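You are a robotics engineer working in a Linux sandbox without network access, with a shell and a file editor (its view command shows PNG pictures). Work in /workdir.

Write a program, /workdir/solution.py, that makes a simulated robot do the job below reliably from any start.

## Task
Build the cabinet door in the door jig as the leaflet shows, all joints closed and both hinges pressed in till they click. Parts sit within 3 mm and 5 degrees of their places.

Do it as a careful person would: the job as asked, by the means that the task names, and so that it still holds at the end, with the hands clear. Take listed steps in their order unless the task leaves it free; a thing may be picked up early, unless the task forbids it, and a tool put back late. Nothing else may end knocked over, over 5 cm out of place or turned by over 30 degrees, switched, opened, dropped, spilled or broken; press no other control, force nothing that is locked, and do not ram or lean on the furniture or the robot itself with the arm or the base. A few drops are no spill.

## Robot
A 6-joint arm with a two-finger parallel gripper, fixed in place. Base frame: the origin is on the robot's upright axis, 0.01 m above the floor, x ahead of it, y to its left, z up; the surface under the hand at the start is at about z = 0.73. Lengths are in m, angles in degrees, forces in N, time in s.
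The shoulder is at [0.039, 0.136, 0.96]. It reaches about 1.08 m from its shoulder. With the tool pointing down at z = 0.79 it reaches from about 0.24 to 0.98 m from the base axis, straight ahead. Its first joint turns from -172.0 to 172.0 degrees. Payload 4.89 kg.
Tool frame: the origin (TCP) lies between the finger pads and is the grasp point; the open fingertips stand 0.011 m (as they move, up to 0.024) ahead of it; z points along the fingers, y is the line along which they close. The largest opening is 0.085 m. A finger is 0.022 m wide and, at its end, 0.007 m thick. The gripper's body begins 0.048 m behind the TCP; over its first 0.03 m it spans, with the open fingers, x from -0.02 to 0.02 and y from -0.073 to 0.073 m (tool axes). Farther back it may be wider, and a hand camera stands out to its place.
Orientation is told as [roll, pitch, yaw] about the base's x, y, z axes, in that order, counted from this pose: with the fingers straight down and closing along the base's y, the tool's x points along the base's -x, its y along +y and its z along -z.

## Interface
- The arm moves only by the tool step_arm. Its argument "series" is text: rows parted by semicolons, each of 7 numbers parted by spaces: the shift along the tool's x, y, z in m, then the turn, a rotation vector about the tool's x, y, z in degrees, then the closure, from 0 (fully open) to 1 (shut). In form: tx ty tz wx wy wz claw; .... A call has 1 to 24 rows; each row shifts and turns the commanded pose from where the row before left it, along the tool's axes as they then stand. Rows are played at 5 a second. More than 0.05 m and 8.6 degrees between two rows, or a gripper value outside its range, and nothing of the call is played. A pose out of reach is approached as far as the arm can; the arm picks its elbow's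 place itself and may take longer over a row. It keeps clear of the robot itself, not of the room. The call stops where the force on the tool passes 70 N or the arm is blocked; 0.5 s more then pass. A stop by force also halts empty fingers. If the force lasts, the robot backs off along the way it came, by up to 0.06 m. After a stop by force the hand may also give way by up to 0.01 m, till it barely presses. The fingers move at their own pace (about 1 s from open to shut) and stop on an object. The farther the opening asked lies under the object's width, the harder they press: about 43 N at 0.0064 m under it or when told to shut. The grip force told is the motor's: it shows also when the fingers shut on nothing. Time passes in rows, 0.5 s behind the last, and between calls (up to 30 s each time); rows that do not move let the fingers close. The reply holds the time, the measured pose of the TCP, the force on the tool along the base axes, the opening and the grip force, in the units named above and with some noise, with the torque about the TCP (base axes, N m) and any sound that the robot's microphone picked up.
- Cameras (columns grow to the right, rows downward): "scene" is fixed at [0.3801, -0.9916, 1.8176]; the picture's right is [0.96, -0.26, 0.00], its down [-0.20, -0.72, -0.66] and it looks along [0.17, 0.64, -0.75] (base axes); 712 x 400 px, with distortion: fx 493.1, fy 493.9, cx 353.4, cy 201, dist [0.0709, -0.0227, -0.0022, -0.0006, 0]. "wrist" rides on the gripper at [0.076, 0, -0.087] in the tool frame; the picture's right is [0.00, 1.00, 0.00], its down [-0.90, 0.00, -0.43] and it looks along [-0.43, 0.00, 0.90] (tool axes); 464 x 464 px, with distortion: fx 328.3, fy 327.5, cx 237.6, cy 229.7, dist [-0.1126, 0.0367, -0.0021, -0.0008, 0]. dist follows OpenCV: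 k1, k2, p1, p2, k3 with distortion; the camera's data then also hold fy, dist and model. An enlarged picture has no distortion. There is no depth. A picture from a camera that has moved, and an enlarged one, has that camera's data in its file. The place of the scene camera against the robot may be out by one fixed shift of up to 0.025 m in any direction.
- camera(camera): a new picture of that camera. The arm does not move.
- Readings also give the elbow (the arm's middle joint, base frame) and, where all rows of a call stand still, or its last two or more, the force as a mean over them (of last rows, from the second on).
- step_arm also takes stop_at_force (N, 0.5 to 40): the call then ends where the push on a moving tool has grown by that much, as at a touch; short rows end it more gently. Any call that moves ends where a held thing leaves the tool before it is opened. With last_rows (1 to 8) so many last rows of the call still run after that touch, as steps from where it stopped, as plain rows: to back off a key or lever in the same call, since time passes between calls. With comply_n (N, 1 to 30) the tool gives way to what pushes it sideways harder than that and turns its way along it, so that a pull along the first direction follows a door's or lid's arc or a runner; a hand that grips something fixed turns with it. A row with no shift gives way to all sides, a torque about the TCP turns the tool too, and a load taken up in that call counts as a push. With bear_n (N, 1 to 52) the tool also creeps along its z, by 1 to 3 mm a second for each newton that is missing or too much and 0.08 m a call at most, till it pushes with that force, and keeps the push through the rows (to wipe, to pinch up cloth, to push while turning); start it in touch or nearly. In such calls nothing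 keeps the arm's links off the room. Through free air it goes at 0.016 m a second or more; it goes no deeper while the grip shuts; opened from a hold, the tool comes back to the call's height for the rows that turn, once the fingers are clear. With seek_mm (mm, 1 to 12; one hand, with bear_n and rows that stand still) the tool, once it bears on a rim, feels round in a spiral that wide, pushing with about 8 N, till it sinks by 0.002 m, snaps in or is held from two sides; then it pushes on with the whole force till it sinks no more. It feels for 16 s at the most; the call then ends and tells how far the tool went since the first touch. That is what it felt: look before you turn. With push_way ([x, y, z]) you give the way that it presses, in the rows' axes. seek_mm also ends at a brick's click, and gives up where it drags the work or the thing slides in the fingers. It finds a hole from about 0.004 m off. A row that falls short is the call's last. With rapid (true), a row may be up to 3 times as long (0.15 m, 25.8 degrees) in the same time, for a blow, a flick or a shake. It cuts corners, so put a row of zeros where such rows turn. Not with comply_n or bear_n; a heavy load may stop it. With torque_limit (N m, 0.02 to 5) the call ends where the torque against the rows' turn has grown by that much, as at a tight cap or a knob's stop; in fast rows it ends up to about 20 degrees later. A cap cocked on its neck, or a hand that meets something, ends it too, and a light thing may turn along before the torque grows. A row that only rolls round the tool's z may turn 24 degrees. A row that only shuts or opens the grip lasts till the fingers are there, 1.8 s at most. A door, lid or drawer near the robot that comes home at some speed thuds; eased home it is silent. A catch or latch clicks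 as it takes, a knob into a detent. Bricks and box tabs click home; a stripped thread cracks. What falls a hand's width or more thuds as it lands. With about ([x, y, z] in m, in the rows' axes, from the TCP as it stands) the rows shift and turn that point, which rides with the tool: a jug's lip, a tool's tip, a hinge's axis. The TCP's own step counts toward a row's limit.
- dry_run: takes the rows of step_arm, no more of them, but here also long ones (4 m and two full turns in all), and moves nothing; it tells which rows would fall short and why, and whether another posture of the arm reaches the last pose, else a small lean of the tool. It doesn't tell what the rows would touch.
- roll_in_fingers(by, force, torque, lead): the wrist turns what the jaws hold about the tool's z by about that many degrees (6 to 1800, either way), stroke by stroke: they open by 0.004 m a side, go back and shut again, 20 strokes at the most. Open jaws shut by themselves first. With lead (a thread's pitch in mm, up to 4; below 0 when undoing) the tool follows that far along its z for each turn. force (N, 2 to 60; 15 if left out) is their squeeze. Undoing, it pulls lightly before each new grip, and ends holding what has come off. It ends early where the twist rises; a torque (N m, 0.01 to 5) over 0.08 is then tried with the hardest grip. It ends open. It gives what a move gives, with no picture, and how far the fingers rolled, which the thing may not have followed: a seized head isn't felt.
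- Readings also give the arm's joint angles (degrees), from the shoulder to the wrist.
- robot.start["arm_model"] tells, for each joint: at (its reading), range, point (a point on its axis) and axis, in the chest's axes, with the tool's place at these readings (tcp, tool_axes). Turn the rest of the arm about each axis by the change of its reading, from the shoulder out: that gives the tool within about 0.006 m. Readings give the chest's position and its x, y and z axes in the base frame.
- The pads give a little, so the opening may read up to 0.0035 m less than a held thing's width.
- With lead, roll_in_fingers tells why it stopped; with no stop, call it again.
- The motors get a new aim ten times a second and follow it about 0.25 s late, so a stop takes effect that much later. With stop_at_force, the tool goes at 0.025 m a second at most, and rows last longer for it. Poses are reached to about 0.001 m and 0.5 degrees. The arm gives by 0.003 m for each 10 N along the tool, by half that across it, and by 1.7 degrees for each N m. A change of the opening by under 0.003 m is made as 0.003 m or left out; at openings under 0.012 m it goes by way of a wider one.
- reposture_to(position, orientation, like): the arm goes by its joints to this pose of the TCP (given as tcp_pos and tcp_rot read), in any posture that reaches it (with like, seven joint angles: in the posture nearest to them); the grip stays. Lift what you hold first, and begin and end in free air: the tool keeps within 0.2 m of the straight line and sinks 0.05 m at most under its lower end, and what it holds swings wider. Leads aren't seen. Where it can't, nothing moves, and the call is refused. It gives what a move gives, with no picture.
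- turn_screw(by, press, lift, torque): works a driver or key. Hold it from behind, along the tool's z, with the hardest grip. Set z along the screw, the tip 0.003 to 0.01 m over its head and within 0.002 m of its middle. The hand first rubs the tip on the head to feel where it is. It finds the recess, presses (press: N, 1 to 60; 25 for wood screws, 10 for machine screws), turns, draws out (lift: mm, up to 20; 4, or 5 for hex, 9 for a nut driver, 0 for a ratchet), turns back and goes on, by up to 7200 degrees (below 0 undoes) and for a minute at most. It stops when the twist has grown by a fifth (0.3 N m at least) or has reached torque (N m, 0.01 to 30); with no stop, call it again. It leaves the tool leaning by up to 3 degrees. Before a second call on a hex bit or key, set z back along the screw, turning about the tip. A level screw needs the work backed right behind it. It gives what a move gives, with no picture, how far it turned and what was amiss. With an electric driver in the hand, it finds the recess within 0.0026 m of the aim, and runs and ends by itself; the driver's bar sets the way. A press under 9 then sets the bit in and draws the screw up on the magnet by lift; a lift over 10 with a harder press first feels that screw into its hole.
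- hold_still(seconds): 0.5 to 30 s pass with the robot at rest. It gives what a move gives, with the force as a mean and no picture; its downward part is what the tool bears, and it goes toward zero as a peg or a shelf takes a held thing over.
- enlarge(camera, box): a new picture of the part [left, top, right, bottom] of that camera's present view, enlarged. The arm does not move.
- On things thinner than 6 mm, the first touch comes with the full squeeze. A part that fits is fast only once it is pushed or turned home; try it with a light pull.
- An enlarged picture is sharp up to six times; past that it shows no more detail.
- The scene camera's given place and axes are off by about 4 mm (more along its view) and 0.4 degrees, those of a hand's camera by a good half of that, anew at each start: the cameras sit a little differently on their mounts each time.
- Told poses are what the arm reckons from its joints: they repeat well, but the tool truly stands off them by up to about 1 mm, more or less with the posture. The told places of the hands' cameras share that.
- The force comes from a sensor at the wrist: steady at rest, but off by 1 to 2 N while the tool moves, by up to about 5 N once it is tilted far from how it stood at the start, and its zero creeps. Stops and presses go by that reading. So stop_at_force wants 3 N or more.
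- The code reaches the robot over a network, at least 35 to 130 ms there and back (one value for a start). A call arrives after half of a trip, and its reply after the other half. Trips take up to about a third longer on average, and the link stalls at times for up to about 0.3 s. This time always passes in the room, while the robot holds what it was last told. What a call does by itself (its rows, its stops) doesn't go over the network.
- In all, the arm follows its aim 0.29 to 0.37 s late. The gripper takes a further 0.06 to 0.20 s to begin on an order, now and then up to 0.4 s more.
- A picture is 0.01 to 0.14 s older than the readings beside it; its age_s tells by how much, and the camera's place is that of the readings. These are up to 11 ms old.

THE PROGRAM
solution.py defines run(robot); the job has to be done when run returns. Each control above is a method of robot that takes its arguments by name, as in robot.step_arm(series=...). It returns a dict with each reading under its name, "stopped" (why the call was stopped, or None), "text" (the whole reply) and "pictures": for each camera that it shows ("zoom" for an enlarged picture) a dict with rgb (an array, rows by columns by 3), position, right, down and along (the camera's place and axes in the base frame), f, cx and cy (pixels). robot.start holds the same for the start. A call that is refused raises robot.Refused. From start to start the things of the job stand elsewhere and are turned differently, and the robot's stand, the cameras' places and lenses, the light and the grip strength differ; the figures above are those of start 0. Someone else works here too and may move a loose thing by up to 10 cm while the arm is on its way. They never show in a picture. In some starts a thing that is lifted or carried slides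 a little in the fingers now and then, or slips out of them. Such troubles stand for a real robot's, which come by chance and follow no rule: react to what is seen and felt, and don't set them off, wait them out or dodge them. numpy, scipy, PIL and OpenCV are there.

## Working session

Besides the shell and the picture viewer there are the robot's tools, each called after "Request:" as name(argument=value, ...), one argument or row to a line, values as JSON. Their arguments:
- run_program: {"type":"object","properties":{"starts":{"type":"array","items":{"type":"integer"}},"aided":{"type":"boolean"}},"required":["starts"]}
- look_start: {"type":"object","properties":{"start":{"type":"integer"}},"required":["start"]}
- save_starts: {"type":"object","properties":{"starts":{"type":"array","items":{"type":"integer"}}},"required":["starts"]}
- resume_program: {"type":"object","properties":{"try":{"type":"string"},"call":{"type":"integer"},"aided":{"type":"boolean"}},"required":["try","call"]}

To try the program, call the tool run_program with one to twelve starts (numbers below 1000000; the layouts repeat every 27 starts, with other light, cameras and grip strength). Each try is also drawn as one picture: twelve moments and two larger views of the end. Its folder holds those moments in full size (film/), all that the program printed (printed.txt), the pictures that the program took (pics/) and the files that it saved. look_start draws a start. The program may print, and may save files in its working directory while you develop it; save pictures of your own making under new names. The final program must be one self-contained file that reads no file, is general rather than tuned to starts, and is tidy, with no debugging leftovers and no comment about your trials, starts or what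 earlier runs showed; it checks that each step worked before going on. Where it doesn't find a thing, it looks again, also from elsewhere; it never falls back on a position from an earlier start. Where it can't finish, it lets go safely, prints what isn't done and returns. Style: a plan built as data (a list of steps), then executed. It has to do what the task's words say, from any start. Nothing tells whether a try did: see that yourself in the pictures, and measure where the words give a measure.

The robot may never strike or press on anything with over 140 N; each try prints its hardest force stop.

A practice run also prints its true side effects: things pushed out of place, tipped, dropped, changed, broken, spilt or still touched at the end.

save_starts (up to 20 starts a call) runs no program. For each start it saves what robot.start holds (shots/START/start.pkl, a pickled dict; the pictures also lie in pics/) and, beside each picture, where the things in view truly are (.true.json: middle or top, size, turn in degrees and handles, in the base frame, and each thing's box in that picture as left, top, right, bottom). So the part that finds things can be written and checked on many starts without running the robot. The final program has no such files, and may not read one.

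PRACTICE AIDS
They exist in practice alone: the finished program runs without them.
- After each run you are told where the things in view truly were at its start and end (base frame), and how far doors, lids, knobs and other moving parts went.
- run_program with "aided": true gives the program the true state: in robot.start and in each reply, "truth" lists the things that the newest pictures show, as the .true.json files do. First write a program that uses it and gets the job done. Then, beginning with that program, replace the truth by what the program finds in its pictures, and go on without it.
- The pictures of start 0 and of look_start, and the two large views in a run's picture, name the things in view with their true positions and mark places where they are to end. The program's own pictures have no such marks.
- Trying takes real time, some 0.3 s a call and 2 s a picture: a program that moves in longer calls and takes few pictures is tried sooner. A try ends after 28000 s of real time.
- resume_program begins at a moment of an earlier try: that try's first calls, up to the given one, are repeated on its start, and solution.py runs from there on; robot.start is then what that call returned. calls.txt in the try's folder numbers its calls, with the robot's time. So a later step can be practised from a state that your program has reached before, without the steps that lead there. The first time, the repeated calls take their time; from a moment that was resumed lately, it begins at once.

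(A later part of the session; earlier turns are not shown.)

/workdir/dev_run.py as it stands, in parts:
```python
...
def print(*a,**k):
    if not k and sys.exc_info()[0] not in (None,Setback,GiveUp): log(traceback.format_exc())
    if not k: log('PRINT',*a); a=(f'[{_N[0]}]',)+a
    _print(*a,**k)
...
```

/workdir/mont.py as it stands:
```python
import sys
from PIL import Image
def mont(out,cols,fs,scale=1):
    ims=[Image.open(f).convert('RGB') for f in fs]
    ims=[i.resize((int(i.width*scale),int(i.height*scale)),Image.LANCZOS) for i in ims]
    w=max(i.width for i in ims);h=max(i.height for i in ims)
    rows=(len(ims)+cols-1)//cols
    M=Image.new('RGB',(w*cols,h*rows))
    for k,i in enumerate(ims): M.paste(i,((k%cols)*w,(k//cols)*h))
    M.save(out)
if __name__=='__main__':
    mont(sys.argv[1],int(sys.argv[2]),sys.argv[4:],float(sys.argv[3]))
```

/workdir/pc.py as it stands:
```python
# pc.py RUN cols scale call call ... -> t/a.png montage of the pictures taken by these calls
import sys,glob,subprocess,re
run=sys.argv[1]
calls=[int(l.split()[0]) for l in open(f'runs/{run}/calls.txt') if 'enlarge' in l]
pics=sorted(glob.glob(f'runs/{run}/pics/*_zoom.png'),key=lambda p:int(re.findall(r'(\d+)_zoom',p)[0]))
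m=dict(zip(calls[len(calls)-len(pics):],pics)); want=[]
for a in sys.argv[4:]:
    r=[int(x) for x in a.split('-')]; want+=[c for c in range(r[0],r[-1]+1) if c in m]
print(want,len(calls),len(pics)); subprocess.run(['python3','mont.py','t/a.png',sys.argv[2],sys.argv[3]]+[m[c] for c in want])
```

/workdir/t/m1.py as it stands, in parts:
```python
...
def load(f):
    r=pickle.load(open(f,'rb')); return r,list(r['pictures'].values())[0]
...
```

Request:
run_program(
  starts=[1012,1013,1014,1015,1016,1017,1018,1019,1020,1021,1022,1023],
)

```text
start 1012: the program ran to its end; ended at 1250 s after 776 calls; force stops 0; side effects: none; picture: runs/058_start1012/film.png
truly, at the start (base frame, m): plain stile middle [0.736, 0.018, 0.756], turned -88.0 degrees; end rail middle [0.934, 0.196, 0.747], turned 151.0 degrees; end rail middle [0.94, 0.088, 0.747], turned -23.0 degrees; center rail middle [0.7, 0.419, 0.741], turned 97.0 degrees; door slat middle [0.721, -0.425, 0.761], turned -63.0 degrees; door slat middle [0.754, -0.41, 0.761], turned -63.0 degrees; door slat middle [0.786, -0.395, 0.761], turned -63.0 degrees; door slat middle [0.817, -0.376, 0.761], turned -63.0 degrees; door slat middle [0.851, -0.363, 0.761], turned -63.0 degrees; door slat middle [0.881, -0.342, 0.761], turned -63.0 degrees; door slat middle [0.914, -0.329, 0.761], turned -63.0 degrees; door slat middle [0.947, -0.314, 0.761], turned -63.0 degrees; hinge stile middle [0.644, 0.187, 0.741], turned -97.0 degrees; cup hinge middle [0.845, 0.564, 0.741], turned 145.0 degrees; cup hinge middle [0.734, 0.508, 0.741], turned 60.0 degrees; rail block middle [0.823, 0.328, 0.747], turned -94.0 degrees
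truly, at the end (base frame, m): plain stile middle [0.844, 0.016, 0.768], turned -88.0 degrees; end rail middle [0.838, 0.186, 0.865], turned -88.0 degrees; end rail middle [0.85, -0.154, 0.865], turned 92.0 degrees; center rail middle [0.844, 0.016, 0.865], turned -88.0 degrees; door slat middle [0.847, -0.066, 0.924], turned -88.0 degrees; door slat middle [0.847, -0.066, 0.884], turned -88.0 degrees; door slat middle [0.847, -0.065, 0.845], turned -88.0 degrees; door slat middle [0.847, -0.066, 0.805], turned -88.0 degrees; door slat middle [0.841, 0.099, 0.924], turned -88.0 degrees; door slat middle [0.841, 0.099, 0.884], turned -88.0 degrees; door slat middle [0.841, 0.099, 0.845], turned 92.0 degrees; door slat middle [0.841, 0.099, 0.805], turned 92.0 degrees; hinge stile middle [0.844, 0.016, 0.963], turned -88.0 degrees; cup hinge middle [0.804, 0.12, 0.966], turned -88.0 degrees; cup hinge middle [0.811, -0.09, 0.966], turned -88.0 degrees
The door is built.

start 1013: the program ran to its end; ended at 1182 s after 747 calls; force stops 0; side effects: none; picture: runs/058_start1013/film.png
truly, at the start (base frame, m): plain stile middle [0.933, 0.068, 0.761], turned -85.0 degrees; end rail middle [0.802, -0.126, 0.757], turned -73.0 degrees; end rail middle [0.62, 0.103, 0.745], turned 0.0 degrees; center rail middle [0.709, 0.342, 0.745], turned 124.0 degrees; door slat middle [0.708, -0.549, 0.765], turned -66.0 degrees; door slat middle [0.741, -0.535, 0.765], turned -66.0 degrees; door slat middle [0.774, -0.522, 0.765], turned -66.0 degrees; door slat middle [0.806, -0.505, 0.765], turned -66.0 degrees; door slat middle [0.841, -0.494, 0.765], turned -66.0 degrees; door slat middle [0.872, -0.475, 0.765], turned -66.0 degrees; door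 slat middle [0.906, -0.464, 0.765], turned -66.0 degrees; door slat middle [0.94, -0.451, 0.765], turned -66.0 degrees; hinge stile middle [0.649, -0.199, 0.745], turned -81.0 degrees; cup hinge middle [0.82, 0.428, 0.746], turned -8.0 degrees; cup hinge middle [0.627, 0.363, 0.746], turned -54.0 degrees
truly, at the end (base frame, m): plain stile middle [0.842, -0.125, 0.773], turned 95.0 degrees; end rail middle [0.827, 0.044, 0.87], turned -85.0 degrees; end rail middle [0.857, -0.295, 0.87], turned 95.0 degrees; center rail middle [0.842, -0.126, 0.87], turned -85.0 degrees; door slat middle [0.849, -0.208, 0.928], turned 95.0 degrees; door slat middle [0.849, -0.208, 0.888], turned -85.0 degrees; door slat middle [0.849, -0.208, 0.849], turned -85.0 degrees; door slat middle [0.849, -0.208, 0.809], turned -85.0 degrees; door slat middle [0.835, -0.044, 0.928], turned -85.0 degrees; door slat middle [0.835, -0.044, 0.888], turned -85.0 degrees; door slat middle [0.835, -0.044, 0.849], turned -85.0 degrees; door slat middle [0.835, -0.044, 0.809], turned 95.0 degrees; hinge stile middle [0.842, -0.126, 0.967], turned -85.0 degrees; cup hinge middle [0.815, -0.233, 0.97], turned -85.0 degrees; cup hinge middle [0.797, -0.024, 0.97], turned -85.0 degrees
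The door is built.

start 1014: the program ran to its end; ended at 1208 s after 857 calls; force stops 0; side effects: none; picture: runs/058_start1014/film.png
truly, at the start (base frame, m): plain stile middle [0.694, -0.087, 0.758], turned -85.0 degrees; end rail middle [0.885, 0.208, 0.743], turned -164.0 degrees; end rail middle [0.893, -0.101, 0.749], turned 122.0 degrees; center rail middle [0.751, 0.315, 0.743], turned 80.0 degrees; door slat middle [0.557, -0.454, 0.763], turned -87.0 degrees; door slat middle [0.593, -0.454, 0.763], turned -87.0 degrees; door slat middle [0.629, -0.453, 0.763], turned -87.0 degrees; door slat middle [0.665, -0.449, 0.763], turned -87.0 degrees; door slat middle [0.701, -0.45, 0.763], turned -87.0 degrees; door slat middle [0.737, -0.444, 0.763], turned -87.0 degrees; door slat middle [0.773, -0.445, 0.763], turned -87.0 degrees; door slat middle [0.809, -0.445, 0.763], turned -87.0 degrees; hinge stile middle [0.583, -0.095, 0.743], turned -98.0 degrees; cup hinge middle [0.851, 0.367, 0.743], turned 150.0 degrees; cup hinge middle [0.602, 0.376, 0.743], turned 165.0 degrees; rail block middle [0.723, 0.228, 0.749], turned -100.0 degrees
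truly, at the end (base frame, m): plain stile middle [0.778, -0.129, 0.77], turned -94.0 degrees; end rail middle [0.766, -0.298, 0.867], turned 86.0 degrees; end rail middle [0.79, 0.041, 0.867], turned -94.0 degrees; center rail middle [0.778, -0.129, 0.867], turned 86.0 degrees; door slat middle [0.773, -0.211, 0.925], turned -94.0 degrees; door slat middle [0.773, -0.211, 0.886], turned -94.0 degrees; door slat middle [0.773, -0.212, 0.846], turned -94.0 degrees; door slat middle [0.772, -0.212, 0.807], turned -94.0 degrees; door slat middle [0.784, -0.046, 0.925], turned -94.0 degrees; door slat middle [0.784, -0.046, 0.886], turned -94.0 degrees; door slat middle [0.784, -0.047, 0.846], turned -94.0 degrees; door slat middle [0.784, -0.047, 0.807], turned -94.0 degrees; hinge stile middle [0.778, -0.129, 0.964], turned -94.0 degrees; cup hinge middle [0.749, -0.022, 0.967], turned -94.0 degrees; cup hinge middle [0.734, -0.231, 0.967], turned -94.0 degrees
fit the center rail: the center rail would not go in
The door is built.

start 1015: the program ran to its end; ended at 1170 s after 783 calls; force stops 0; side effects: none; picture: runs/058_start1015/film.png
truly, at the start (base frame, m): plain stile middle [0.633, -0.045, 0.758], turned 93.0 degrees; end rail middle [0.803, 0.39, 0.742], turned 85.0 degrees; end rail middle [0.528, 0.292, 0.742], turned 141.0 degrees; center rail middle [0.743, 0.002, 0.754], turned 97.0 degrees; door slat middle [0.664, -0.367, 0.763], turned -82.0 degrees; door slat middle [0.7, -0.363, 0.763], turned -82.0 degrees; door slat middle [0.736, -0.36, 0.763], turned -82.0 degrees; door slat middle [0.771, -0.353, 0.763], turned -82.0 degrees; door slat middle [0.807, -0.351, 0.763], turned -82.0 degrees; door slat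 middle [0.843, -0.341, 0.763], turned -82.0 degrees; door slat middle [0.879, -0.34, 0.763], turned -82.0 degrees; door slat middle [0.915, -0.337, 0.763], turned -82.0 degrees; hinge stile middle [0.553, -0.019, 0.742], turned -93.0 degrees; cup hinge middle [0.833, 0.199, 0.743], turned -25.0 degrees; cup hinge middle [0.916, 0.296, 0.743], turned 88.0 degrees
truly, at the end (base frame, m): plain stile middle [0.762, -0.004, 0.77], turned -90.0 degrees; end rail middle [0.763, -0.174, 0.867], turned 90.0 degrees; end rail middle [0.762, 0.166, 0.867], turned -90.0 degrees; center rail middle [0.762, -0.004, 0.867], turned 90.0 degrees; door slat middle [0.763, -0.086, 0.925], turned -90.0 degrees; door slat middle [0.763, -0.086, 0.886], turned -90.0 degrees; door slat middle [0.762, -0.086, 0.846], turned -90.0 degrees; door slat middle [0.762, -0.086, 0.807], turned -90.0 degrees; door slat middle [0.762, 0.079, 0.925], turned -90.0 degrees; door slat middle [0.762, 0.079, 0.886], turned -90.0 degrees; door slat middle [0.762, 0.079, 0.846], turned -90.0 degrees; door slat middle [0.762, 0.079, 0.807], turned -90.0 degrees; hinge stile middle [0.762, -0.004, 0.964], turned -90.0 degrees; cup hinge middle [0.726, 0.101, 0.967], turned -90.0 degrees; cup hinge middle [0.726, -0.109, 0.967], turned -90.0 degrees
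The door is built.

start 1016: the program ran to its end; ended at 2169 s after 1138 calls; force stops 0; side effects: cd hinge on the floor; picture: runs/058_start1016/film.png
truly, at the start (base frame, m): plain stile middle [0.689, -0.134, 0.764], turned 97.0 degrees; end rail middle [0.921, -0.006, 0.752], turned 108.0 degrees; end rail middle [0.788, 0.468, 0.749], turned 20.0 degrees; center rail middle [0.772, 0.386, 0.762], turned -180.0 degrees; door slat middle [0.584, -0.417, 0.769], turned -92.0 degrees; door slat middle [0.62, -0.42, 0.769], turned -92.0 degrees; door slat middle [0.656, -0.422, 0.769], turned -92.0 degrees; door slat middle [0.692, -0.421, 0.769], turned -92.0 degrees; door slat middle [0.728, -0.425, 0.769], turned -92.0 degrees; door slat middle [0.764, -0.422, 0.769], turned -92.0 degrees; door slat middle [0.8, -0.426, 0.769], turned -92.0 degrees; door slat middle [0.836, -0.429, 0.769], turned -92.0 degrees; hinge stile middle [0.56, -0.124, 0.749], turned -95.0 degrees; cup hinge middle [0.646, 0.263, 0.749], turned 118.0 degrees; cup hinge middle [0.691, 0.423, 0.749], turned 12.0 degrees
truly, at the end (base frame, m): plain stile middle [0.786, -0.08, 0.776], turned -95.0 degrees; end rail middle [0.802, 0.089, 0.873], turned -95.0 degrees; end rail middle [0.77, -0.249, 0.873], turned 85.0 degrees; center rail middle [0.786, -0.08, 0.873], turned 85.0 degrees; door slat middle [0.778, -0.162, 0.932], turned 85.0 degrees; door slat middle [0.778, -0.162, 0.892], turned -95.0 degrees; door slat middle [0.778, -0.163, 0.853], turned 85.0 degrees; door slat middle [0.778, -0.162, 0.813], turned 85.0 degrees; door slat middle [0.794, 0.002, 0.932], turned 85.0 degrees; door slat middle [0.794, 0.002, 0.892], turned 85.0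 degrees; door slat middle [0.794, 0.002, 0.853], turned 85.0 degrees; door slat middle [0.794, 0.002, 0.813], turned 84.0 degrees; hinge stile middle [0.786, -0.08, 0.97], turned -95.0 degrees; cup hinge middle [0.631, 0.378, 0.017], turned 47.0 degrees; cup hinge middle [0.74, -0.181, 0.974], turned -95.0 degrees
fit the center rail: the center rail slipped out of the fingers
fit the right rail: the fingers missed the end rail
fit the right rail: the end rail is not where it was
fit the right slat 3: the slat slipped out of the fingers
fit the right hinge: the cup hinge slipped out of the fingers
fit the left hinge: the cup hinge is not where it was
fit the left hinge: the cup hinge cannot be gripped as it lies
fit the left hinge: the cup hinge is not where it was
fit the left hinge: the cup hinge cannot be gripped as it lies
fit the left hinge: the cup hinge is not where it was
fit the left hinge: the cup hinge cannot be gripped as it lies
fit the left hinge: the cup hinge cannot be gripped as it lies
fit the left hinge: the cup hinge cannot be gripped as it lies
fit the left hinge: the cup hinge is not where it was
fit the left hinge: the cup hinge cannot be gripped as it lies
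fit the left hinge: the cup hinge is not where it was
fit the left hinge: the cup hinge cannot be gripped as it lies
fit the left hinge: the cup hinge is not where it was
fit the left hinge: the cup hinge cannot be gripped as it lies
fit the left hinge: the cup hinge cannot be gripped as it lies
fit the left hinge: the cup hinge cannot be gripped as it lies
fit the left hinge: the cup hinge cannot be gripped as it lies
fit the left hinge: the cup hinge cannot be gripped as it lies
fit the left hinge: the cup hinge cannot be gripped as it lies
fit the left hinge: the cup hinge cannot be gripped as it lies
Not done: fit the left hinge; check the door; take the hand away

start 1017: the program ran to its end; ended at 1650 s after 1086 calls; force stops 0; side effects: none; picture: runs/058_start1017/film.png
truly, at the start (base frame, m): plain stile middle [0.756, -0.188, 0.765], turned -91.0 degrees; end rail middle [0.946, -0.103, 0.75], turned 168.0 degrees; end rail middle [0.882, -0.029, 0.757], turned 0.0 degrees; center rail middle [0.779, 0.178, 0.774], turned -135.0 degrees; door slat middle [0.648, -0.573, 0.77], turned -84.0 degrees; door slat middle [0.684, -0.57, 0.77], turned -84.0 degrees; door slat middle [0.72, -0.567, 0.77], turned -84.0 degrees; door slat middle [0.756, -0.561, 0.77], turned -84.0 degrees; door slat middle [0.792, -0.56, 0.77], turned -84.0 degrees; door slat middle [0.827, -0.552, 0.77], turned -84.0 degrees; door slat middle [0.863, -0.552, 0.77], turned -84.0 degrees; door slat middle [0.899, -0.55, 0.77], turned -84.0 degrees; hinge stile middle [0.666, -0.185, 0.75], turned 90.0 degrees; cup hinge middle [0.858, 0.232, 0.75], turned 93.0 degrees; cup hinge middle [0.68, 0.292, 0.75], turned -72.0 degrees
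truly, at the end (base frame, m): plain stile middle [0.816, -0.182, 0.777], turned 88.0 degrees; end rail middle [0.809, -0.351, 0.874], turned 87.0 degrees; end rail middle [0.823, -0.012, 0.874], turned -92.0 degrees; center rail middle [0.816, -0.181, 0.874], turned -92.0 degrees; door slat middle [0.812, -0.264, 0.932], turned -93.0 degrees; door slat middle [0.812, -0.264, 0.893], turned -93.0 degrees; door slat middle [0.812, -0.265, 0.853], turned -92.0 degrees; door slat middle [0.812, -0.265, 0.814], turned -92.0 degrees; door slat middle [0.819, -0.1, 0.932], turned -93.0 degrees; door slat middle [0.819, -0.099, 0.893], turned -92.0 degrees; door slat middle [0.819, -0.1, 0.853], turned -92.0 degrees; door slat middle [0.819, -0.099, 0.814], turned 88.0 degrees; hinge stile middle [0.815, -0.181, 0.971], turned -92.0 degrees; cup hinge middle [0.784, -0.075, 0.974], turned -92.0 degrees; cup hinge middle [0.775, -0.284, 0.974], turned -92.0 degrees
fit the left rail: the rail was held with its groove outward
fit the right rail: the end rail is not where it was
fit the right rail: the rail was held with its groove outward
fit the left slat 3: the slat slipped out of the fingers
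The door is built.

start 1018: the program ran to its end; ended at 1205 s after 762 calls; force stops 0; side effects: none; picture: runs/058_start1018/film.png
truly, at the start (base frame, m): plain stile middle [0.965, 0.026, 0.767], turned 86.0 degrees; end rail middle [0.601, 0.284, 0.752], turned 48.0 degrees; end rail middle [0.929, 0.161, 0.752], turned 175.0 degrees; center rail middle [0.871, 0.407, 0.752], turned 74.0 degrees; door slat middle [0.741, -0.29, 0.772], turned -108.0 degrees; door slat middle [0.775, -0.302, 0.772], turned -108.0 degrees; door slat middle [0.809, -0.314, 0.772], turned -108.0 degrees; door slat middle [0.844, -0.323, 0.772], turned -108.0 degrees; door slat middle [0.877, -0.337, 0.772], turned -108.0 degrees; door slat middle [0.913, -0.343, 0.772], turned -108.0 degrees; door slat middle [0.946, -0.357, 0.772], turned -108.0 degrees; door slat middle [0.98, -0.37, 0.772], turned -108.0 degrees; hinge stile middle [0.682, -0.018, 0.752], turned -66.0 degrees; cup hinge middle [0.839, 0.483, 0.752], turned -106.0 degrees; cup hinge middle [0.734, 0.542, 0.752], turned -131.0 degrees
truly, at the end (base frame, m): plain stile middle [0.851, 0.031, 0.779], turned 97.0 degrees; end rail middle [0.83, 0.199, 0.876], turned -83.0 degrees; end rail middle [0.871, -0.138, 0.876], turned 97.0 degrees; center rail middle [0.851, 0.03, 0.876], turned -83.0 degrees; door slat middle [0.861, -0.052, 0.934], turned 97.0 degrees; door slat middle [0.861, -0.052, 0.895], turned 97.0 degrees; door slat middle [0.861, -0.051, 0.855], turned 97.0 degrees; door slat middle [0.861, -0.052, 0.816], turned 97.0 degrees; door slat middle [0.841, 0.113, 0.934], turned 97.0 degrees; door slat middle [0.841, 0.113, 0.895], turned 97.0 degrees; door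 slat middle [0.841, 0.112, 0.855], turned 97.0 degrees; door slat middle [0.841, 0.112, 0.816], turned 97.0 degrees; hinge stile middle [0.85, 0.031, 0.973], turned -83.0 degrees; cup hinge middle [0.802, 0.131, 0.976], turned -83.0 degrees; cup hinge middle [0.827, -0.078, 0.976], turned -83.0 degrees
fit the right rail: the end rail is not seen under the fingers
fit the right rail: the end rail is not where it was
The door is built.

start 1019: the program ran to its end; ended at 1415 s after 849 calls; force stops 0; side effects: none; picture: runs/058_start1019/film.png
truly, at the start (base frame, m): plain stile middle [0.734, -0.071, 0.759], turned -90.0 degrees; end rail middle [0.9, 0.104, 0.743], turned -3.0 degrees; end rail middle [0.959, 0.015, 0.743], turned 144.0 degrees; center rail middle [0.839, -0.055, 0.767], turned 14.0 degrees; door slat middle [0.715, -0.418, 0.764], turned -70.0 degrees; door slat middle [0.749, -0.407, 0.764], turned -70.0 degrees; door slat middle [0.783, -0.396, 0.764], turned -70.0 degrees; door slat middle [0.816, -0.382, 0.764], turned -70.0 degrees; door slat middle [0.851, -0.373, 0.764], turned -70.0 degrees; door slat middle [0.884, -0.356, 0.764], turned -70.0 degrees; door slat middle [0.919, -0.347, 0.764], turned -70.0 degrees; door slat middle [0.953, -0.337, 0.764], turned -70.0 degrees; hinge stile middle [0.601, -0.09, 0.743], turned -100.0 degrees; cup hinge middle [0.926, 0.362, 0.744], turned -95.0 degrees; cup hinge middle [0.817, 0.396, 0.744], turned -26.0 degrees; rail block middle [0.762, 0.23, 0.75], turned -87.0 degrees
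truly, at the end (base frame, m): plain stile middle [0.81, -0.039, 0.771], turned 90.0 degrees; end rail middle [0.809, -0.209, 0.868], turned 89.0 degrees; end rail middle [0.812, 0.131, 0.868], turned -91.0 degrees; center rail middle [0.81, -0.039, 0.868], turned -91.0 degrees; door slat middle [0.81, -0.121, 0.926], turned 89.0 degrees; door slat middle [0.81, -0.122, 0.887], turned 89.0 degrees; door slat middle [0.81, -0.121, 0.847], turned 89.0 degrees; door slat middle [0.809, -0.121, 0.808], turned 89.0 degrees; door slat middle [0.811, 0.043, 0.926], turned 89.0 degrees; door slat middle [0.811, 0.043, 0.887], turned 89.0 degrees; door slat middle [0.811, 0.043, 0.847], turned 90.0 degrees; door slat middle [0.811, 0.043, 0.808], turned 89.0 degrees; hinge stile middle [0.81, -0.039, 0.965], turned -91.0 degrees; cup hinge middle [0.775, 0.067, 0.968], turned -91.0 degrees; cup hinge middle [0.773, -0.143, 0.968], turned -91.0 degrees
check the door: the top of the door stood 2.2 mm out and was trued up
The door is built.

start 1020: the program ran to its end; ended at 1210 s after 740 calls; force stops 0; side effects: none; picture: runs/058_start1020/film.png
truly, at the start (base frame, m): plain stile middle [0.642, -0.055, 0.768], turned 99.0 degrees; end rail middle [0.717, 0.157, 0.752], turned 88.0 degrees; end rail middle [0.824, 0.336, 0.752], turned 114.0 degrees; center rail middle [0.515, 0.32, 0.752], turned -153.0 degrees; door slat middle [0.577, -0.523, 0.772], turned -71.0 degrees; door slat middle [0.611, -0.513, 0.772], turned -71.0 degrees; door slat middle [0.646, -0.502, 0.772], turned -71.0 degrees; door slat middle [0.679, -0.488, 0.772], turned -71.0 degrees; door slat middle [0.714, -0.479, 0.772], turned -71.0 degrees; door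 slat middle [0.747, -0.463, 0.772], turned -71.0 degrees; door slat middle [0.782, -0.454, 0.772], turned -71.0 degrees; door slat middle [0.816, -0.444, 0.772], turned -71.0 degrees; hinge stile middle [0.556, -0.086, 0.752], turned -90.0 degrees; cup hinge middle [0.816, 0.074, 0.758], turned -89.0 degrees; cup hinge middle [0.69, 0.419, 0.753], turned -89.0 degrees; rail block middle [0.717, 0.234, 0.759], turned -95.0 degrees
truly, at the end (base frame, m): plain stile middle [0.747, -0.117, 0.78], turned -90.0 degrees; end rail middle [0.747, -0.286, 0.877], turned 90.0 degrees; end rail middle [0.747, 0.054, 0.877], turned -90.0 degrees; center rail middle [0.747, -0.117, 0.877], turned -90.0 degrees; door slat middle [0.747, -0.199, 0.935], turned -91.0 degrees; door slat middle [0.747, -0.199, 0.895], turned -90.0 degrees; door slat middle [0.747, -0.199, 0.856], turned -90.0 degrees; door slat middle [0.747, -0.199, 0.816], turned -90.0 degrees; door slat middle [0.747, -0.034, 0.935], turned -91.0 degrees; door slat middle [0.747, -0.034, 0.895], turned -90.0 degrees; door slat middle [0.748, -0.034, 0.856], turned -90.0 degrees; door slat middle [0.747, -0.034, 0.816], turned -90.0 degrees; hinge stile middle [0.747, -0.117, 0.974], turned -90.0 degrees; cup hinge middle [0.711, -0.222, 0.977], turned -90.0 degrees; cup hinge middle [0.711, -0.012, 0.977], turned -90.0 degrees
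The door is built.

start 1021: the program ran to its end; ended at 1269 s after 777 calls; force stops 0; side effects: none; picture: runs/058_start1021/film.png
truly, at the start (base frame, m): plain stile middle [0.63, -0.062, 0.764], turned -92.0 degrees; end rail middle [0.587, 0.203, 0.773], turned -128.0 degrees; end rail middle [0.75, -0.072, 0.76], turned 53.0 degrees; center rail middle [0.507, 0.068, 0.748], turned 169.0 degrees; door slat middle [0.683, -0.452, 0.769], turned -73.0 degrees; door slat middle [0.718, -0.442, 0.769], turned -73.0 degrees; door slat middle [0.753, -0.433, 0.769], turned -73.0 degrees; door slat middle [0.787, -0.42, 0.769], turned -73.0 degrees; door slat middle [0.822, -0.413, 0.769], turned -73.0 degrees; door slat middle [0.855, -0.398, 0.769], turned -73.0 degrees; door slat middle [0.891, -0.391, 0.769], turned -73.0 degrees; door slat middle [0.926, -0.382, 0.769], turned -73.0 degrees; hinge stile middle [0.562, -0.056, 0.748], turned -91.0 degrees; cup hinge middle [0.741, 0.341, 0.749], turned -94.0 degrees; cup hinge middle [0.871, 0.046, 0.749], turned 86.0 degrees; rail block middle [0.721, 0.215, 0.755], turned -92.0 degrees
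truly, at the end (base frame, m): plain stile middle [0.758, -0.086, 0.776], turned -92.0 degrees; end rail middle [0.765, 0.084, 0.873], turned -92.0 degrees; end rail middle [0.751, -0.257, 0.873], turned 88.0 degrees; center rail middle [0.758, -0.087, 0.873], turned -92.0 degrees; door slat middle [0.755, -0.169, 0.931], turned 87.0 degrees; door slat middle [0.755, -0.169, 0.892], turned 88.0 degrees; door slat middle [0.755, -0.17, 0.852], turned -92.0 degrees; door slat middle [0.754, -0.17, 0.813], turned 88.0 degrees; door slat middle [0.762, -0.004, 0.931], turned 87.0 degrees; door slat middle [0.762, -0.004, 0.892], turned 87.0 degrees; door slat middle [0.762, -0.004, 0.852], turned 88.0 degrees; door slat middle [0.761, -0.005, 0.813], turned 88.0 degrees; hinge stile middle [0.758, -0.087, 0.97], turned -92.0 degrees; cup hinge middle [0.726, 0.02, 0.973], turned -92.0 degrees; cup hinge middle [0.717, -0.19, 0.973], turned -92.0 degrees
fit the right slat 2: the slat slipped out of the fingers
The door is built.

start 1022: the program ran to its end; ended at 1375 s after 844 calls; force stops 0; side effects: none; picture: runs/058_start1022/film.png
truly, at the start (base frame, m): plain stile middle [0.726, -0.044, 0.764], turned -88.0 degrees; end rail middle [0.814, 0.001, 0.76], turned -140.0 degrees; end rail middle [0.912, 0.315, 0.748], turned 148.0 degrees; center rail middle [0.934, 0.105, 0.748], turned 6.0 degrees; door slat middle [0.667, -0.355, 0.768], turned -90.0 degrees; door slat middle [0.703, -0.356, 0.768], turned -90.0 degrees; door slat middle [0.739, -0.357, 0.768], turned -90.0 degrees; door slat middle [0.775, -0.355, 0.768], turned -90.0 degrees; door slat middle [0.811, -0.358, 0.768], turned -90.0 degrees; door slat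 middle [0.847, -0.354, 0.768], turned -90.0 degrees; door slat middle [0.883, -0.357, 0.768], turned -90.0 degrees; door slat middle [0.919, -0.359, 0.768], turned -90.0 degrees; hinge stile middle [0.657, -0.061, 0.748], turned -85.0 degrees; cup hinge middle [0.684, 0.457, 0.749], turned -63.0 degrees; cup hinge middle [0.811, 0.452, 0.749], turned 105.0 degrees; rail block middle [0.738, 0.304, 0.755], turned -84.0 degrees
truly, at the end (base frame, m): plain stile middle [0.84, 0.001, 0.776], turned 96.0 degrees; end rail middle [0.857, -0.168, 0.873], turned 96.0 degrees; end rail middle [0.824, 0.17, 0.873], turned -84.0 degrees; center rail middle [0.84, 0.001, 0.873], turned -84.0 degrees; door slat middle [0.848, -0.081, 0.931], turned 95.0 degrees; door slat middle [0.848, -0.081, 0.891], turned 95.0 degrees; door slat middle [0.848, -0.081, 0.852], turned 96.0 degrees; door slat middle [0.848, -0.081, 0.812], turned 95.0 degrees; door slat middle [0.832, 0.083, 0.931], turned 95.0 degrees; door slat middle [0.832, 0.083, 0.891], turned 95.0 degrees; door slat middle [0.832, 0.082, 0.852], turned 96.0 degrees; door slat middle [0.832, 0.083, 0.812], turned 96.0 degrees; hinge stile middle [0.84, 0.001, 0.97], turned -84.0 degrees; cup hinge middle [0.814, -0.107, 0.972], turned -84.0 degrees; cup hinge middle [0.794, 0.102, 0.972], turned -84.0 degrees
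fit the center rail: the end rail is not seen under the fingers
fit the center rail: the end rail is not where it was
check the door: the top of the door stood 2.1 mm out and was trued up
The door is built.

start 1023: the program ran to its end; ended at 1636 s after 973 calls; force stops 0; side effects: none; picture: runs/058_start1023/film.png
truly, at the start (base frame, m): plain stile middle [0.737, -0.001, 0.768], turned -94.0 degrees; end rail middle [0.877, -0.018, 0.764], turned 110.0 degrees; end rail middle [0.947, 0.371, 0.752], turned 86.0 degrees; center rail middle [0.971, -0.074, 0.752], turned -26.0 degrees; door slat middle [0.651, -0.345, 0.772], turned -98.0 degrees; door slat middle [0.686, -0.351, 0.772], turned -98.0 degrees; door slat middle [0.722, -0.357, 0.772], turned -98.0 degrees; door slat middle [0.757, -0.36, 0.772], turned -98.0 degrees; door slat middle [0.793, -0.368, 0.772], turned -98.0 degrees; door slat middle [0.829, -0.369, 0.772], turned -98.0 degrees; door slat middle [0.864, -0.378, 0.772], turned -98.0 degrees; door slat middle [0.899, -0.384, 0.772], turned -98.0 degrees; hinge stile middle [0.639, -0.058, 0.752], turned -93.0 degrees; cup hinge middle [0.881, 0.444, 0.753], turned 20.0 degrees; cup hinge middle [0.769, 0.421, 0.753], turned 98.0 degrees
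truly, at the end (base frame, m): plain stile middle [0.853, -0.024, 0.78], turned 91.0 degrees; end rail middle [0.851, 0.146, 0.877], turned -89.0 degrees; end rail middle [0.855, -0.194, 0.877], turned 90.0 degrees; center rail middle [0.853, -0.024, 0.877], turned 90.0 degrees; door slat middle [0.853, -0.107, 0.935], turned 90.0 degrees; door slat middle [0.854, -0.107, 0.895], turned 90.0 degrees; door slat middle [0.854, -0.107, 0.856], turned 91.0 degrees; door slat middle [0.854, -0.106, 0.816], turned 91.0 degrees; door slat middle [0.852, 0.058, 0.935], turned 90.0 degrees; door slat middle [0.852, 0.058, 0.895], turned 90.0 degrees; door slat middle [0.852, 0.059, 0.856], turned 90.0 degrees; door slat middle [0.852, 0.059, 0.816], turned 91.0 degrees; hinge stile middle [0.853, -0.023, 0.974], turned -89.0 degrees; cup hinge middle [0.816, 0.082, 0.977], turned -89.0 degrees; cup hinge middle [0.818, -0.128, 0.977], turned -89.0 degrees
fit the center rail: the center rail slipped out of the fingers
fit the right hinge: the cup hinge slipped out of the fingers
fit the left hinge: the cup hinge slipped out of the fingers
The door is built.
```

View /workdir/runs/058_start1016/film.png

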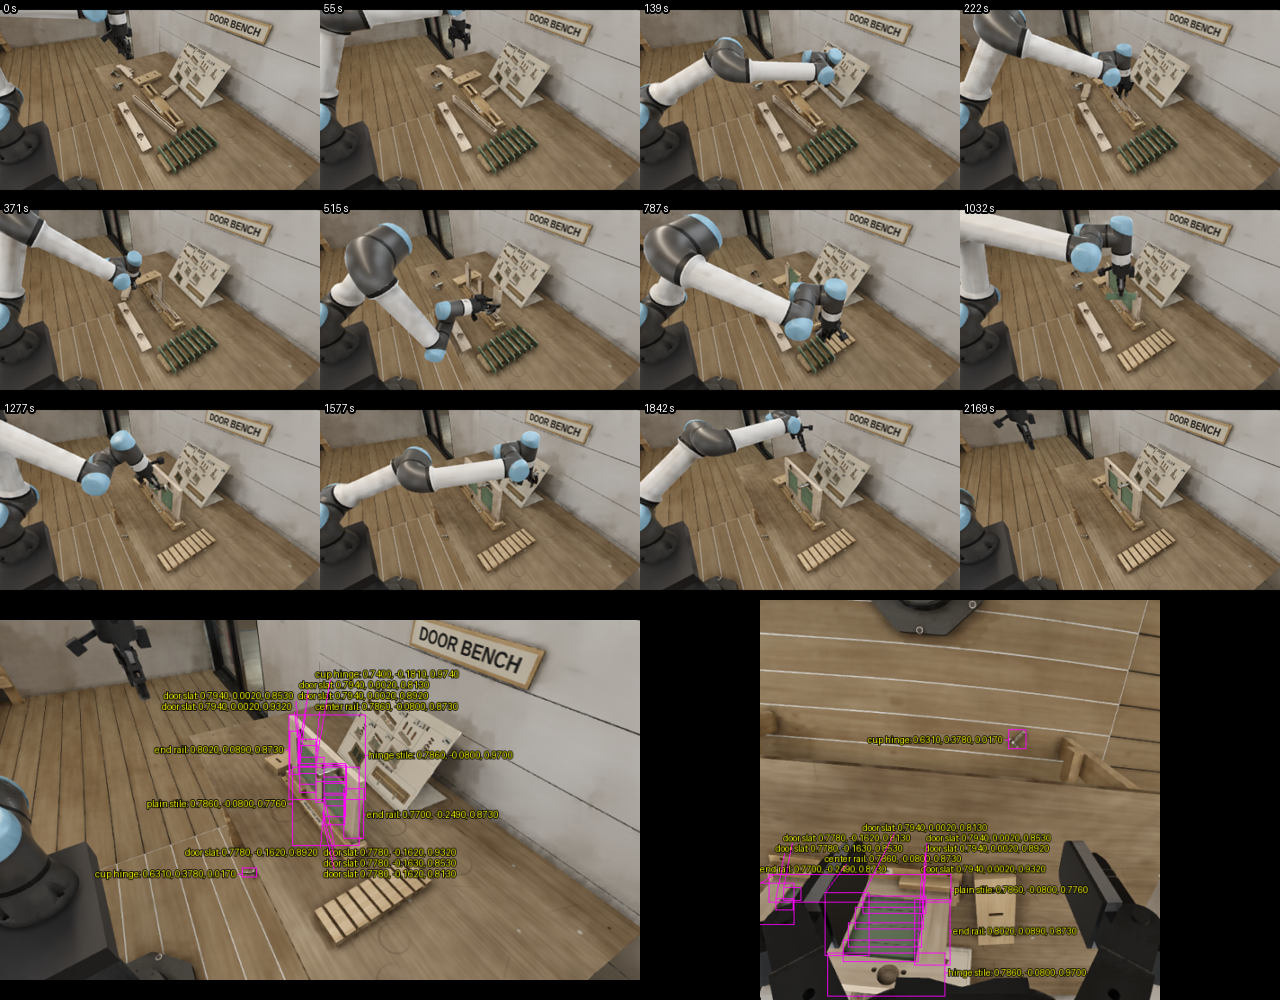

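View /workdir/runs/058_start1023/film.png

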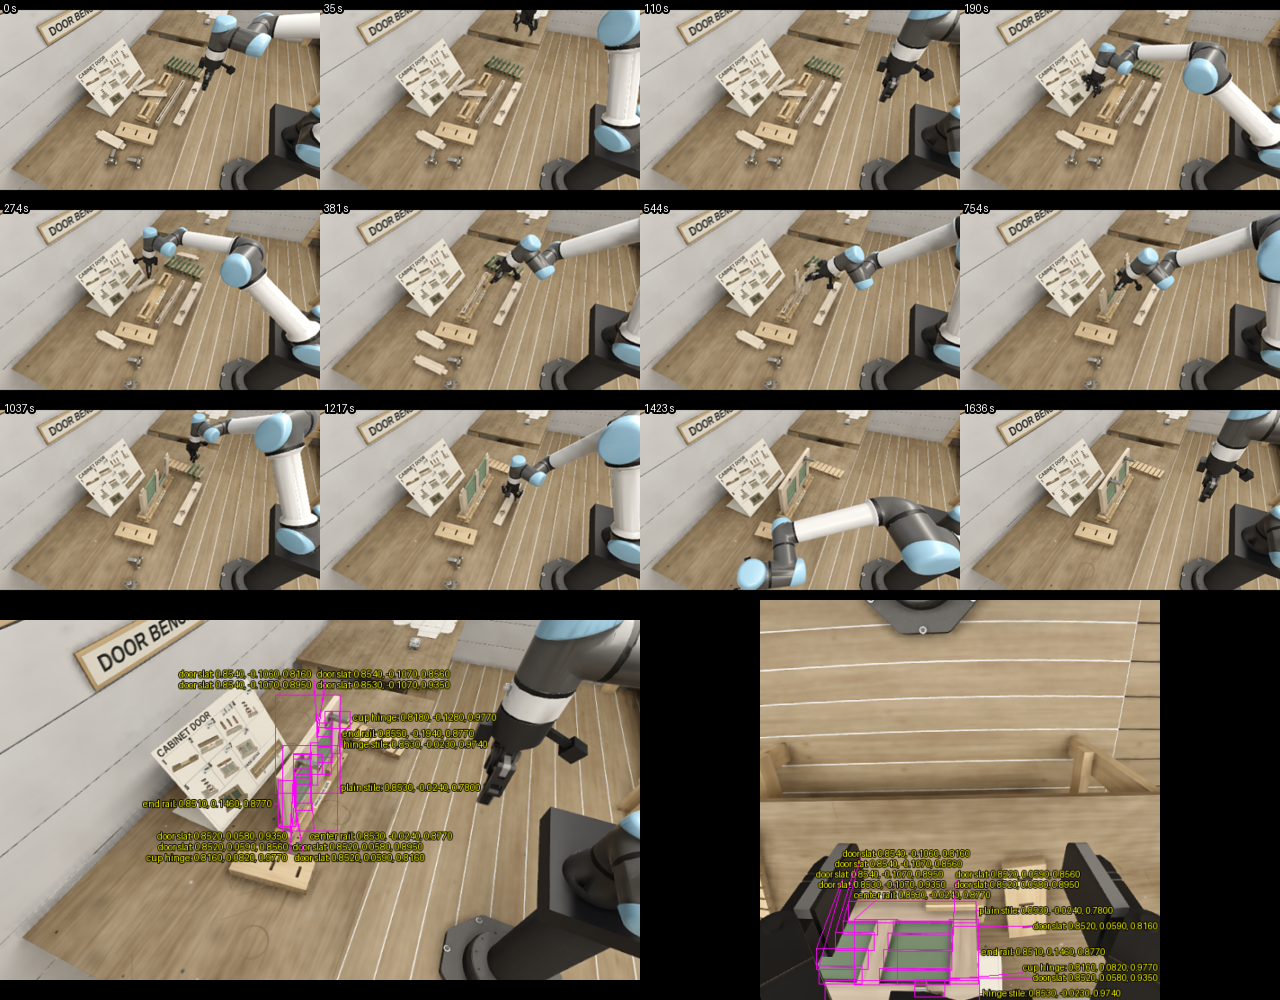

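```bash
cd /workdir; sed -n 60,135p src/g_room.py; cat t/u1.py; head -3 runs/058_start1016/calls.txt
```

```text
        q = self.kinematics.angles(tool)
        if q is None:
            return -1.0
        middles, radii = self.kinematics.balls(q)
        hand = carried(hand_boxes(round(gap / MM)), tool)
        gaps = [ball_gaps(middles, radii, self.all).min() - 5 * MM, box_gap(hand, self.all),
                ball_gaps(middles[:12], radii[:12], hand).min()]
        if load is not None:
            load = carried(load, tool)
            gaps += [box_gap(load, self.all), ball_gaps(middles, radii, load).min() - 4 * MM]
        return min(gaps)

    def passes(self, poses, gap, load, margin):
        return all(self.clearance(T, gap, load) >= margin for T in poses)

    def swing(self, A, B, straight):
        """Poses from A to B with all joints turning evenly, or with the TCP kept to a straight line; or None."""
        start, end = self.kinematics.angles(A, slack=5), self.kinematics.angles(B)
        if start is None or end is None:
            return None
        count = int(np.abs(end - start).max()) + 2
        fine = [self.kinematics.tool(q) for q in np.linspace(start, end, count)[1:-1]]
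        if straight:
            fine = [pose(T[:3, :3], place) for T, place in zip(fine, np.linspace(A[:3, 3], B[:3, 3], count)[1:])]
            angles = [self.kinematics.angles(T, slack=5) for T in (A, *fine, B)]
            if any(q is None for q in angles) or np.abs(np.diff(angles, axis=0)).max() > 20:
                return None
        poses = [A]
        for T, following in zip(fine, fine[1:] + [B]):
            distance, angle = apart(poses[-1], following)
            if distance > 0.042 or angle > 7:
                poses.append(T)
        return poses[1:] + [B]

    def routes(self, start, goal, gap, load, cost, count):
        """Up to count free ways from start to goal, each as poses, keeping as well clear as can be found."""
        widest = min(min(self.clearance(T, gap, load) for T in (start, goal)) - 2 * MM, 0.025)
        for margin in sorted({max(share * widest, 1 * MM) for share in (1, 0.6, 0.3)}, reverse=True):
            if ways := list(itertools.islice(self._routes(start, goal, gap, load, cost, margin), count)):
                return ways
        return []

    def _routes(self, start, goal, gap, load, cost, margin):
        """Ways that keep the margin; those that promise a low cost first."""
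        def leads(T):
            inward = -unit(T[:3, 3] * [1, 1, 0])
            ways = [[T] + line(T, moved(T, up * Z + back * inward), 0.04) for up, back in LEADS]
            least = min(margin, self.clearance(T, gap, load))
            return [[T]] + [way for way in ways if self.passes(way[1:], gap, load, max(least, -0.01))]

        def promise(pair):
            out, home = pair
            return cost(out + [between(out[-1], home[-1], share) for share in np.linspace(0, 1, 20)] + home)

        def stops(A, B):
            yield []
            dice = np.random.default_rng(0)
            ends = self.kinematics.angles(A, slack=5), self.kinematics.angles(B)
            for _ in range(8 if all(q is not None for q in ends) else 0):
                detour = dice.normal([0, -20, 10, 0, 0, 0], [20, 12, 15, 25, 10, 40])
                yield [self.kinematics.tool(np.mean(ends, 0) + detour)]

        pairs = sorted(itertools.product(leads(start), leads(goal)), key=promise)
        searches = [(out, home, straight, stops(out[-1], home[-1]))
                    for out, home in pairs for straight in ((False,) if load is None else (True, False))]
        for _ in range(9):
            for out, home, straight, choices in searches:
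                corners = [out[-1], *next(choices, []), home[-1]]
                legs = [self.swing(a, b, straight) for a, b in zip(corners, corners[1:])]
                if all(leg and self.passes(leg[::3] + leg[1::3] + leg[2::3], gap, load, margin) for leg in legs):
                    way = out + [T for leg in legs for T in leg] + home[-2::-1]
                    thirds = [between(a, b, share) for a, b in zip(way, way[1:]) for share in (0.33, 0.67)]
                    if self.passes(thirds[2:], gap, load, margin / 2):
                        yield way[1:]


exec(open('/workdir/t/lib.py').read())
def unaided(run,start,lo,hi):
    r=R(); r.start=pickle.load(open(f'shots/{start}/start.pkl','rb')); b=Builder(r)
    calls=[int(l.split()[0]) for l in open(f'runs/{run}/calls.txt') if 'enlarge' in l]
    V=[]
    for k,c in enumerate(calls[lo:hi]):
        j=picfile(run,c)
        if j['rgb'].shape[0]==j['rgb'].shape[1]: v=HandView(j,k,0.0851); v.call=c; V.append(v)
    _TRUTH.clear()
    for n in ('scene','wrist'):
        j=json.load(open(f'shots/{start}/pics/000_{n}.true.json')); L=j if isinstance(j,list) else j['things']
        _TRUTH.update({(t['name'],tuple(t['centre'])):t for t in L})
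    return b,V
1 3.2 s step_arm
2 3.2 s enlarge
3 6.2 s step_arm
```

```bash
cd /workdir && cat > /tmp/a.py <<'EOF'
import glob,re,json,numpy as np
run='058_start1016'
L=[l.split() for l in open(f'runs/{run}/calls.txt')]
calls=[int(l[0]) for l in L if l[3]=='enlarge']
pics=sorted(glob.glob(f'runs/{run}/pics/*_zoom.json'),key=lambda p:int(re.findall(r'(\d+)_zoom',p)[0]))
m=dict(zip(calls,pics)); print(len(calls),len(pics))
last=None
for l in L:
    c,t=int(l[0]),float(l[1])
    if 1130<t<1290:
        if c in m:
            j=json.load(open(m[c])); p=np.array(j['position']); 
            if last is None or np.abs(p-last).max()>0.002:
                a=np.array(j['along'])-0.2*np.array(j['down']); print(c,t,p.round(3),(p+a*(0.76-p[2])/a[2]).round(3))
            last=p
        else: print(c,t,end=' | ')
EOF
python3 /tmp/a.py
```

```text
554 554
696 1133.1 | 697 1134.6 | 698 1135.9 | 699 1138.5 | 700 1140.8 | 701 1140.8 [ 0.608 -0.215  1.118] [ 0.65 -0.19  0.76]
702 1143.8 | 703 1143.8 [ 0.737 -0.037  1.074] [ 0.649 -0.19   0.76 ]
704 1147.2 | 705 1147.2 [ 0.561 -0.038  1.075] [ 0.65  -0.189  0.76 ]
706 1150.7 | 707 1150.8 [ 0.475 -0.19   1.076] [ 0.65  -0.189  0.76 ]
708 1156.2 | 709 1156.2 [ 0.738 -0.342  1.075] [ 0.651 -0.189  0.76 ]
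710 1177.7 | 711 1177.7 [0.572 0.34  1.168] [0.615 0.339 0.76 ]
712 1180.7 | 713 1180.8 [0.573 0.079 1.166] [0.618 0.083 0.76 ]
714 1183.8 | 715 1183.8 [ 0.574 -0.18   1.168] [ 0.62  -0.179  0.76 ]
716 1186.6 | 717 1186.6 [ 0.575 -0.44   1.168] [ 0.619 -0.441  0.76 ]
718 1188.7 | 719 1188.7 [ 0.682 -0.44   1.144] [ 0.823 -0.438  0.76 ]
720 1191.4 | 721 1191.5 [ 0.682 -0.18   1.144] [ 0.823 -0.178  0.76 ]
722 1194.4 | 723 1194.4 [0.683 0.08  1.145] [0.824 0.081 0.76 ]
724 1197.3 | 725 1197.4 [0.681 0.34  1.143] [0.821 0.341 0.76 ]
726 1201.0 | 727 1201.0 [0.665 0.251 1.149] [0.701 0.372 0.76 ]
728 1203.8 | 729 1203.9 [0.664 0.031 1.15 ] [0.701 0.153 0.76 ]
730 1206.7 | 731 1206.7 [ 0.664 -0.189  1.15 ] [ 0.7   -0.067  0.76 ]
732 1209.5 | 733 1209.5 [ 0.664 -0.43   1.148] [ 0.698 -0.306  0.76 ]
734 1215.3 | 735 1217.0 | 736 1217.0 [ 0.708 -0.366  1.147] [ 0.718 -0.492  0.76 ]
737 1219.8 | 738 1219.8 [ 0.708 -0.126  1.149] [ 0.722 -0.253  0.76 ]
739 1222.5 | 740 1222.6 [0.709 0.114 1.149] [ 0.723 -0.013  0.76 ]
741 1225.3 | 742 1225.3 [0.709 0.354 1.149] [0.72  0.228 0.76 ]
743 1229.3 | 744 1229.3 [0.847 0.145 1.148] [0.726 0.102 0.76 ]
745 1232.0 | 746 1232.0 [ 0.847 -0.094  1.148] [ 0.726 -0.136  0.76 ]
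747 1251.8 | 748 1251.9 [0.691 0.457 0.949] [0.691 0.427 0.76 ]
750 1257.3 | 751 1257.3 [0.606 0.377 0.926] [0.687 0.424 0.76 ]
753 1263.2 | 754 1263.2 [0.707 0.351 0.925] [0.685 0.455 0.76 ]
755 1264.1 | 756 1266.8 | 757 1268.6 | 758 1270.7 | 759 1277.0 | 760 1278.1 | 761 1278.1 [ 0.716 -0.179  1.112] [ 0.814 -0.187  0.76 ]
765 1278.4 [ 0.338 -0.702  1.464] [1.024 0.312 0.76 ]
766 1282.4 | 767 1284.3 | 768 1284.3 [ 0.742 -0.182  1.113] [ 0.822 -0.187  0.76 ]
772 1284.6 [ 0.338 -0.702  1.464] [1.024 0.312 0.76 ]
```

```bash
cd /workdir && tail -22 runs/058_start1016/calls.txt | tr '\n' ';'; python3 pc.py 058_start1016 4 0.7 1130-1138
```

```text
1117 2116.2 s step_arm;1118 2117.5 s step_arm;1119 2117.5 s enlarge;1120 2117.6 s enlarge;1121 2123.2 s step_arm;1122 2124.9 s step_arm;1123 2125.0 s enlarge;1124 2127.2 s step_arm;1125 2127.2 s enlarge;1126 2132.2 s step_arm;1127 2132.3 s enlarge;1128 2138.0 s step_arm;1129 2143.4 s step_arm;1130 2144.7 s step_arm;1131 2144.8 s enlarge;1132 2155.8 s step_arm;1133 2155.8 s enlarge;1134 2155.8 s enlarge;1135 2160.2 s step_arm;1136 2160.3 s enlarge;1137 2160.3 s enlarge;1138 2169.2 s step_arm;[1131, 1133, 1134, 1136, 1137] 554 554
```

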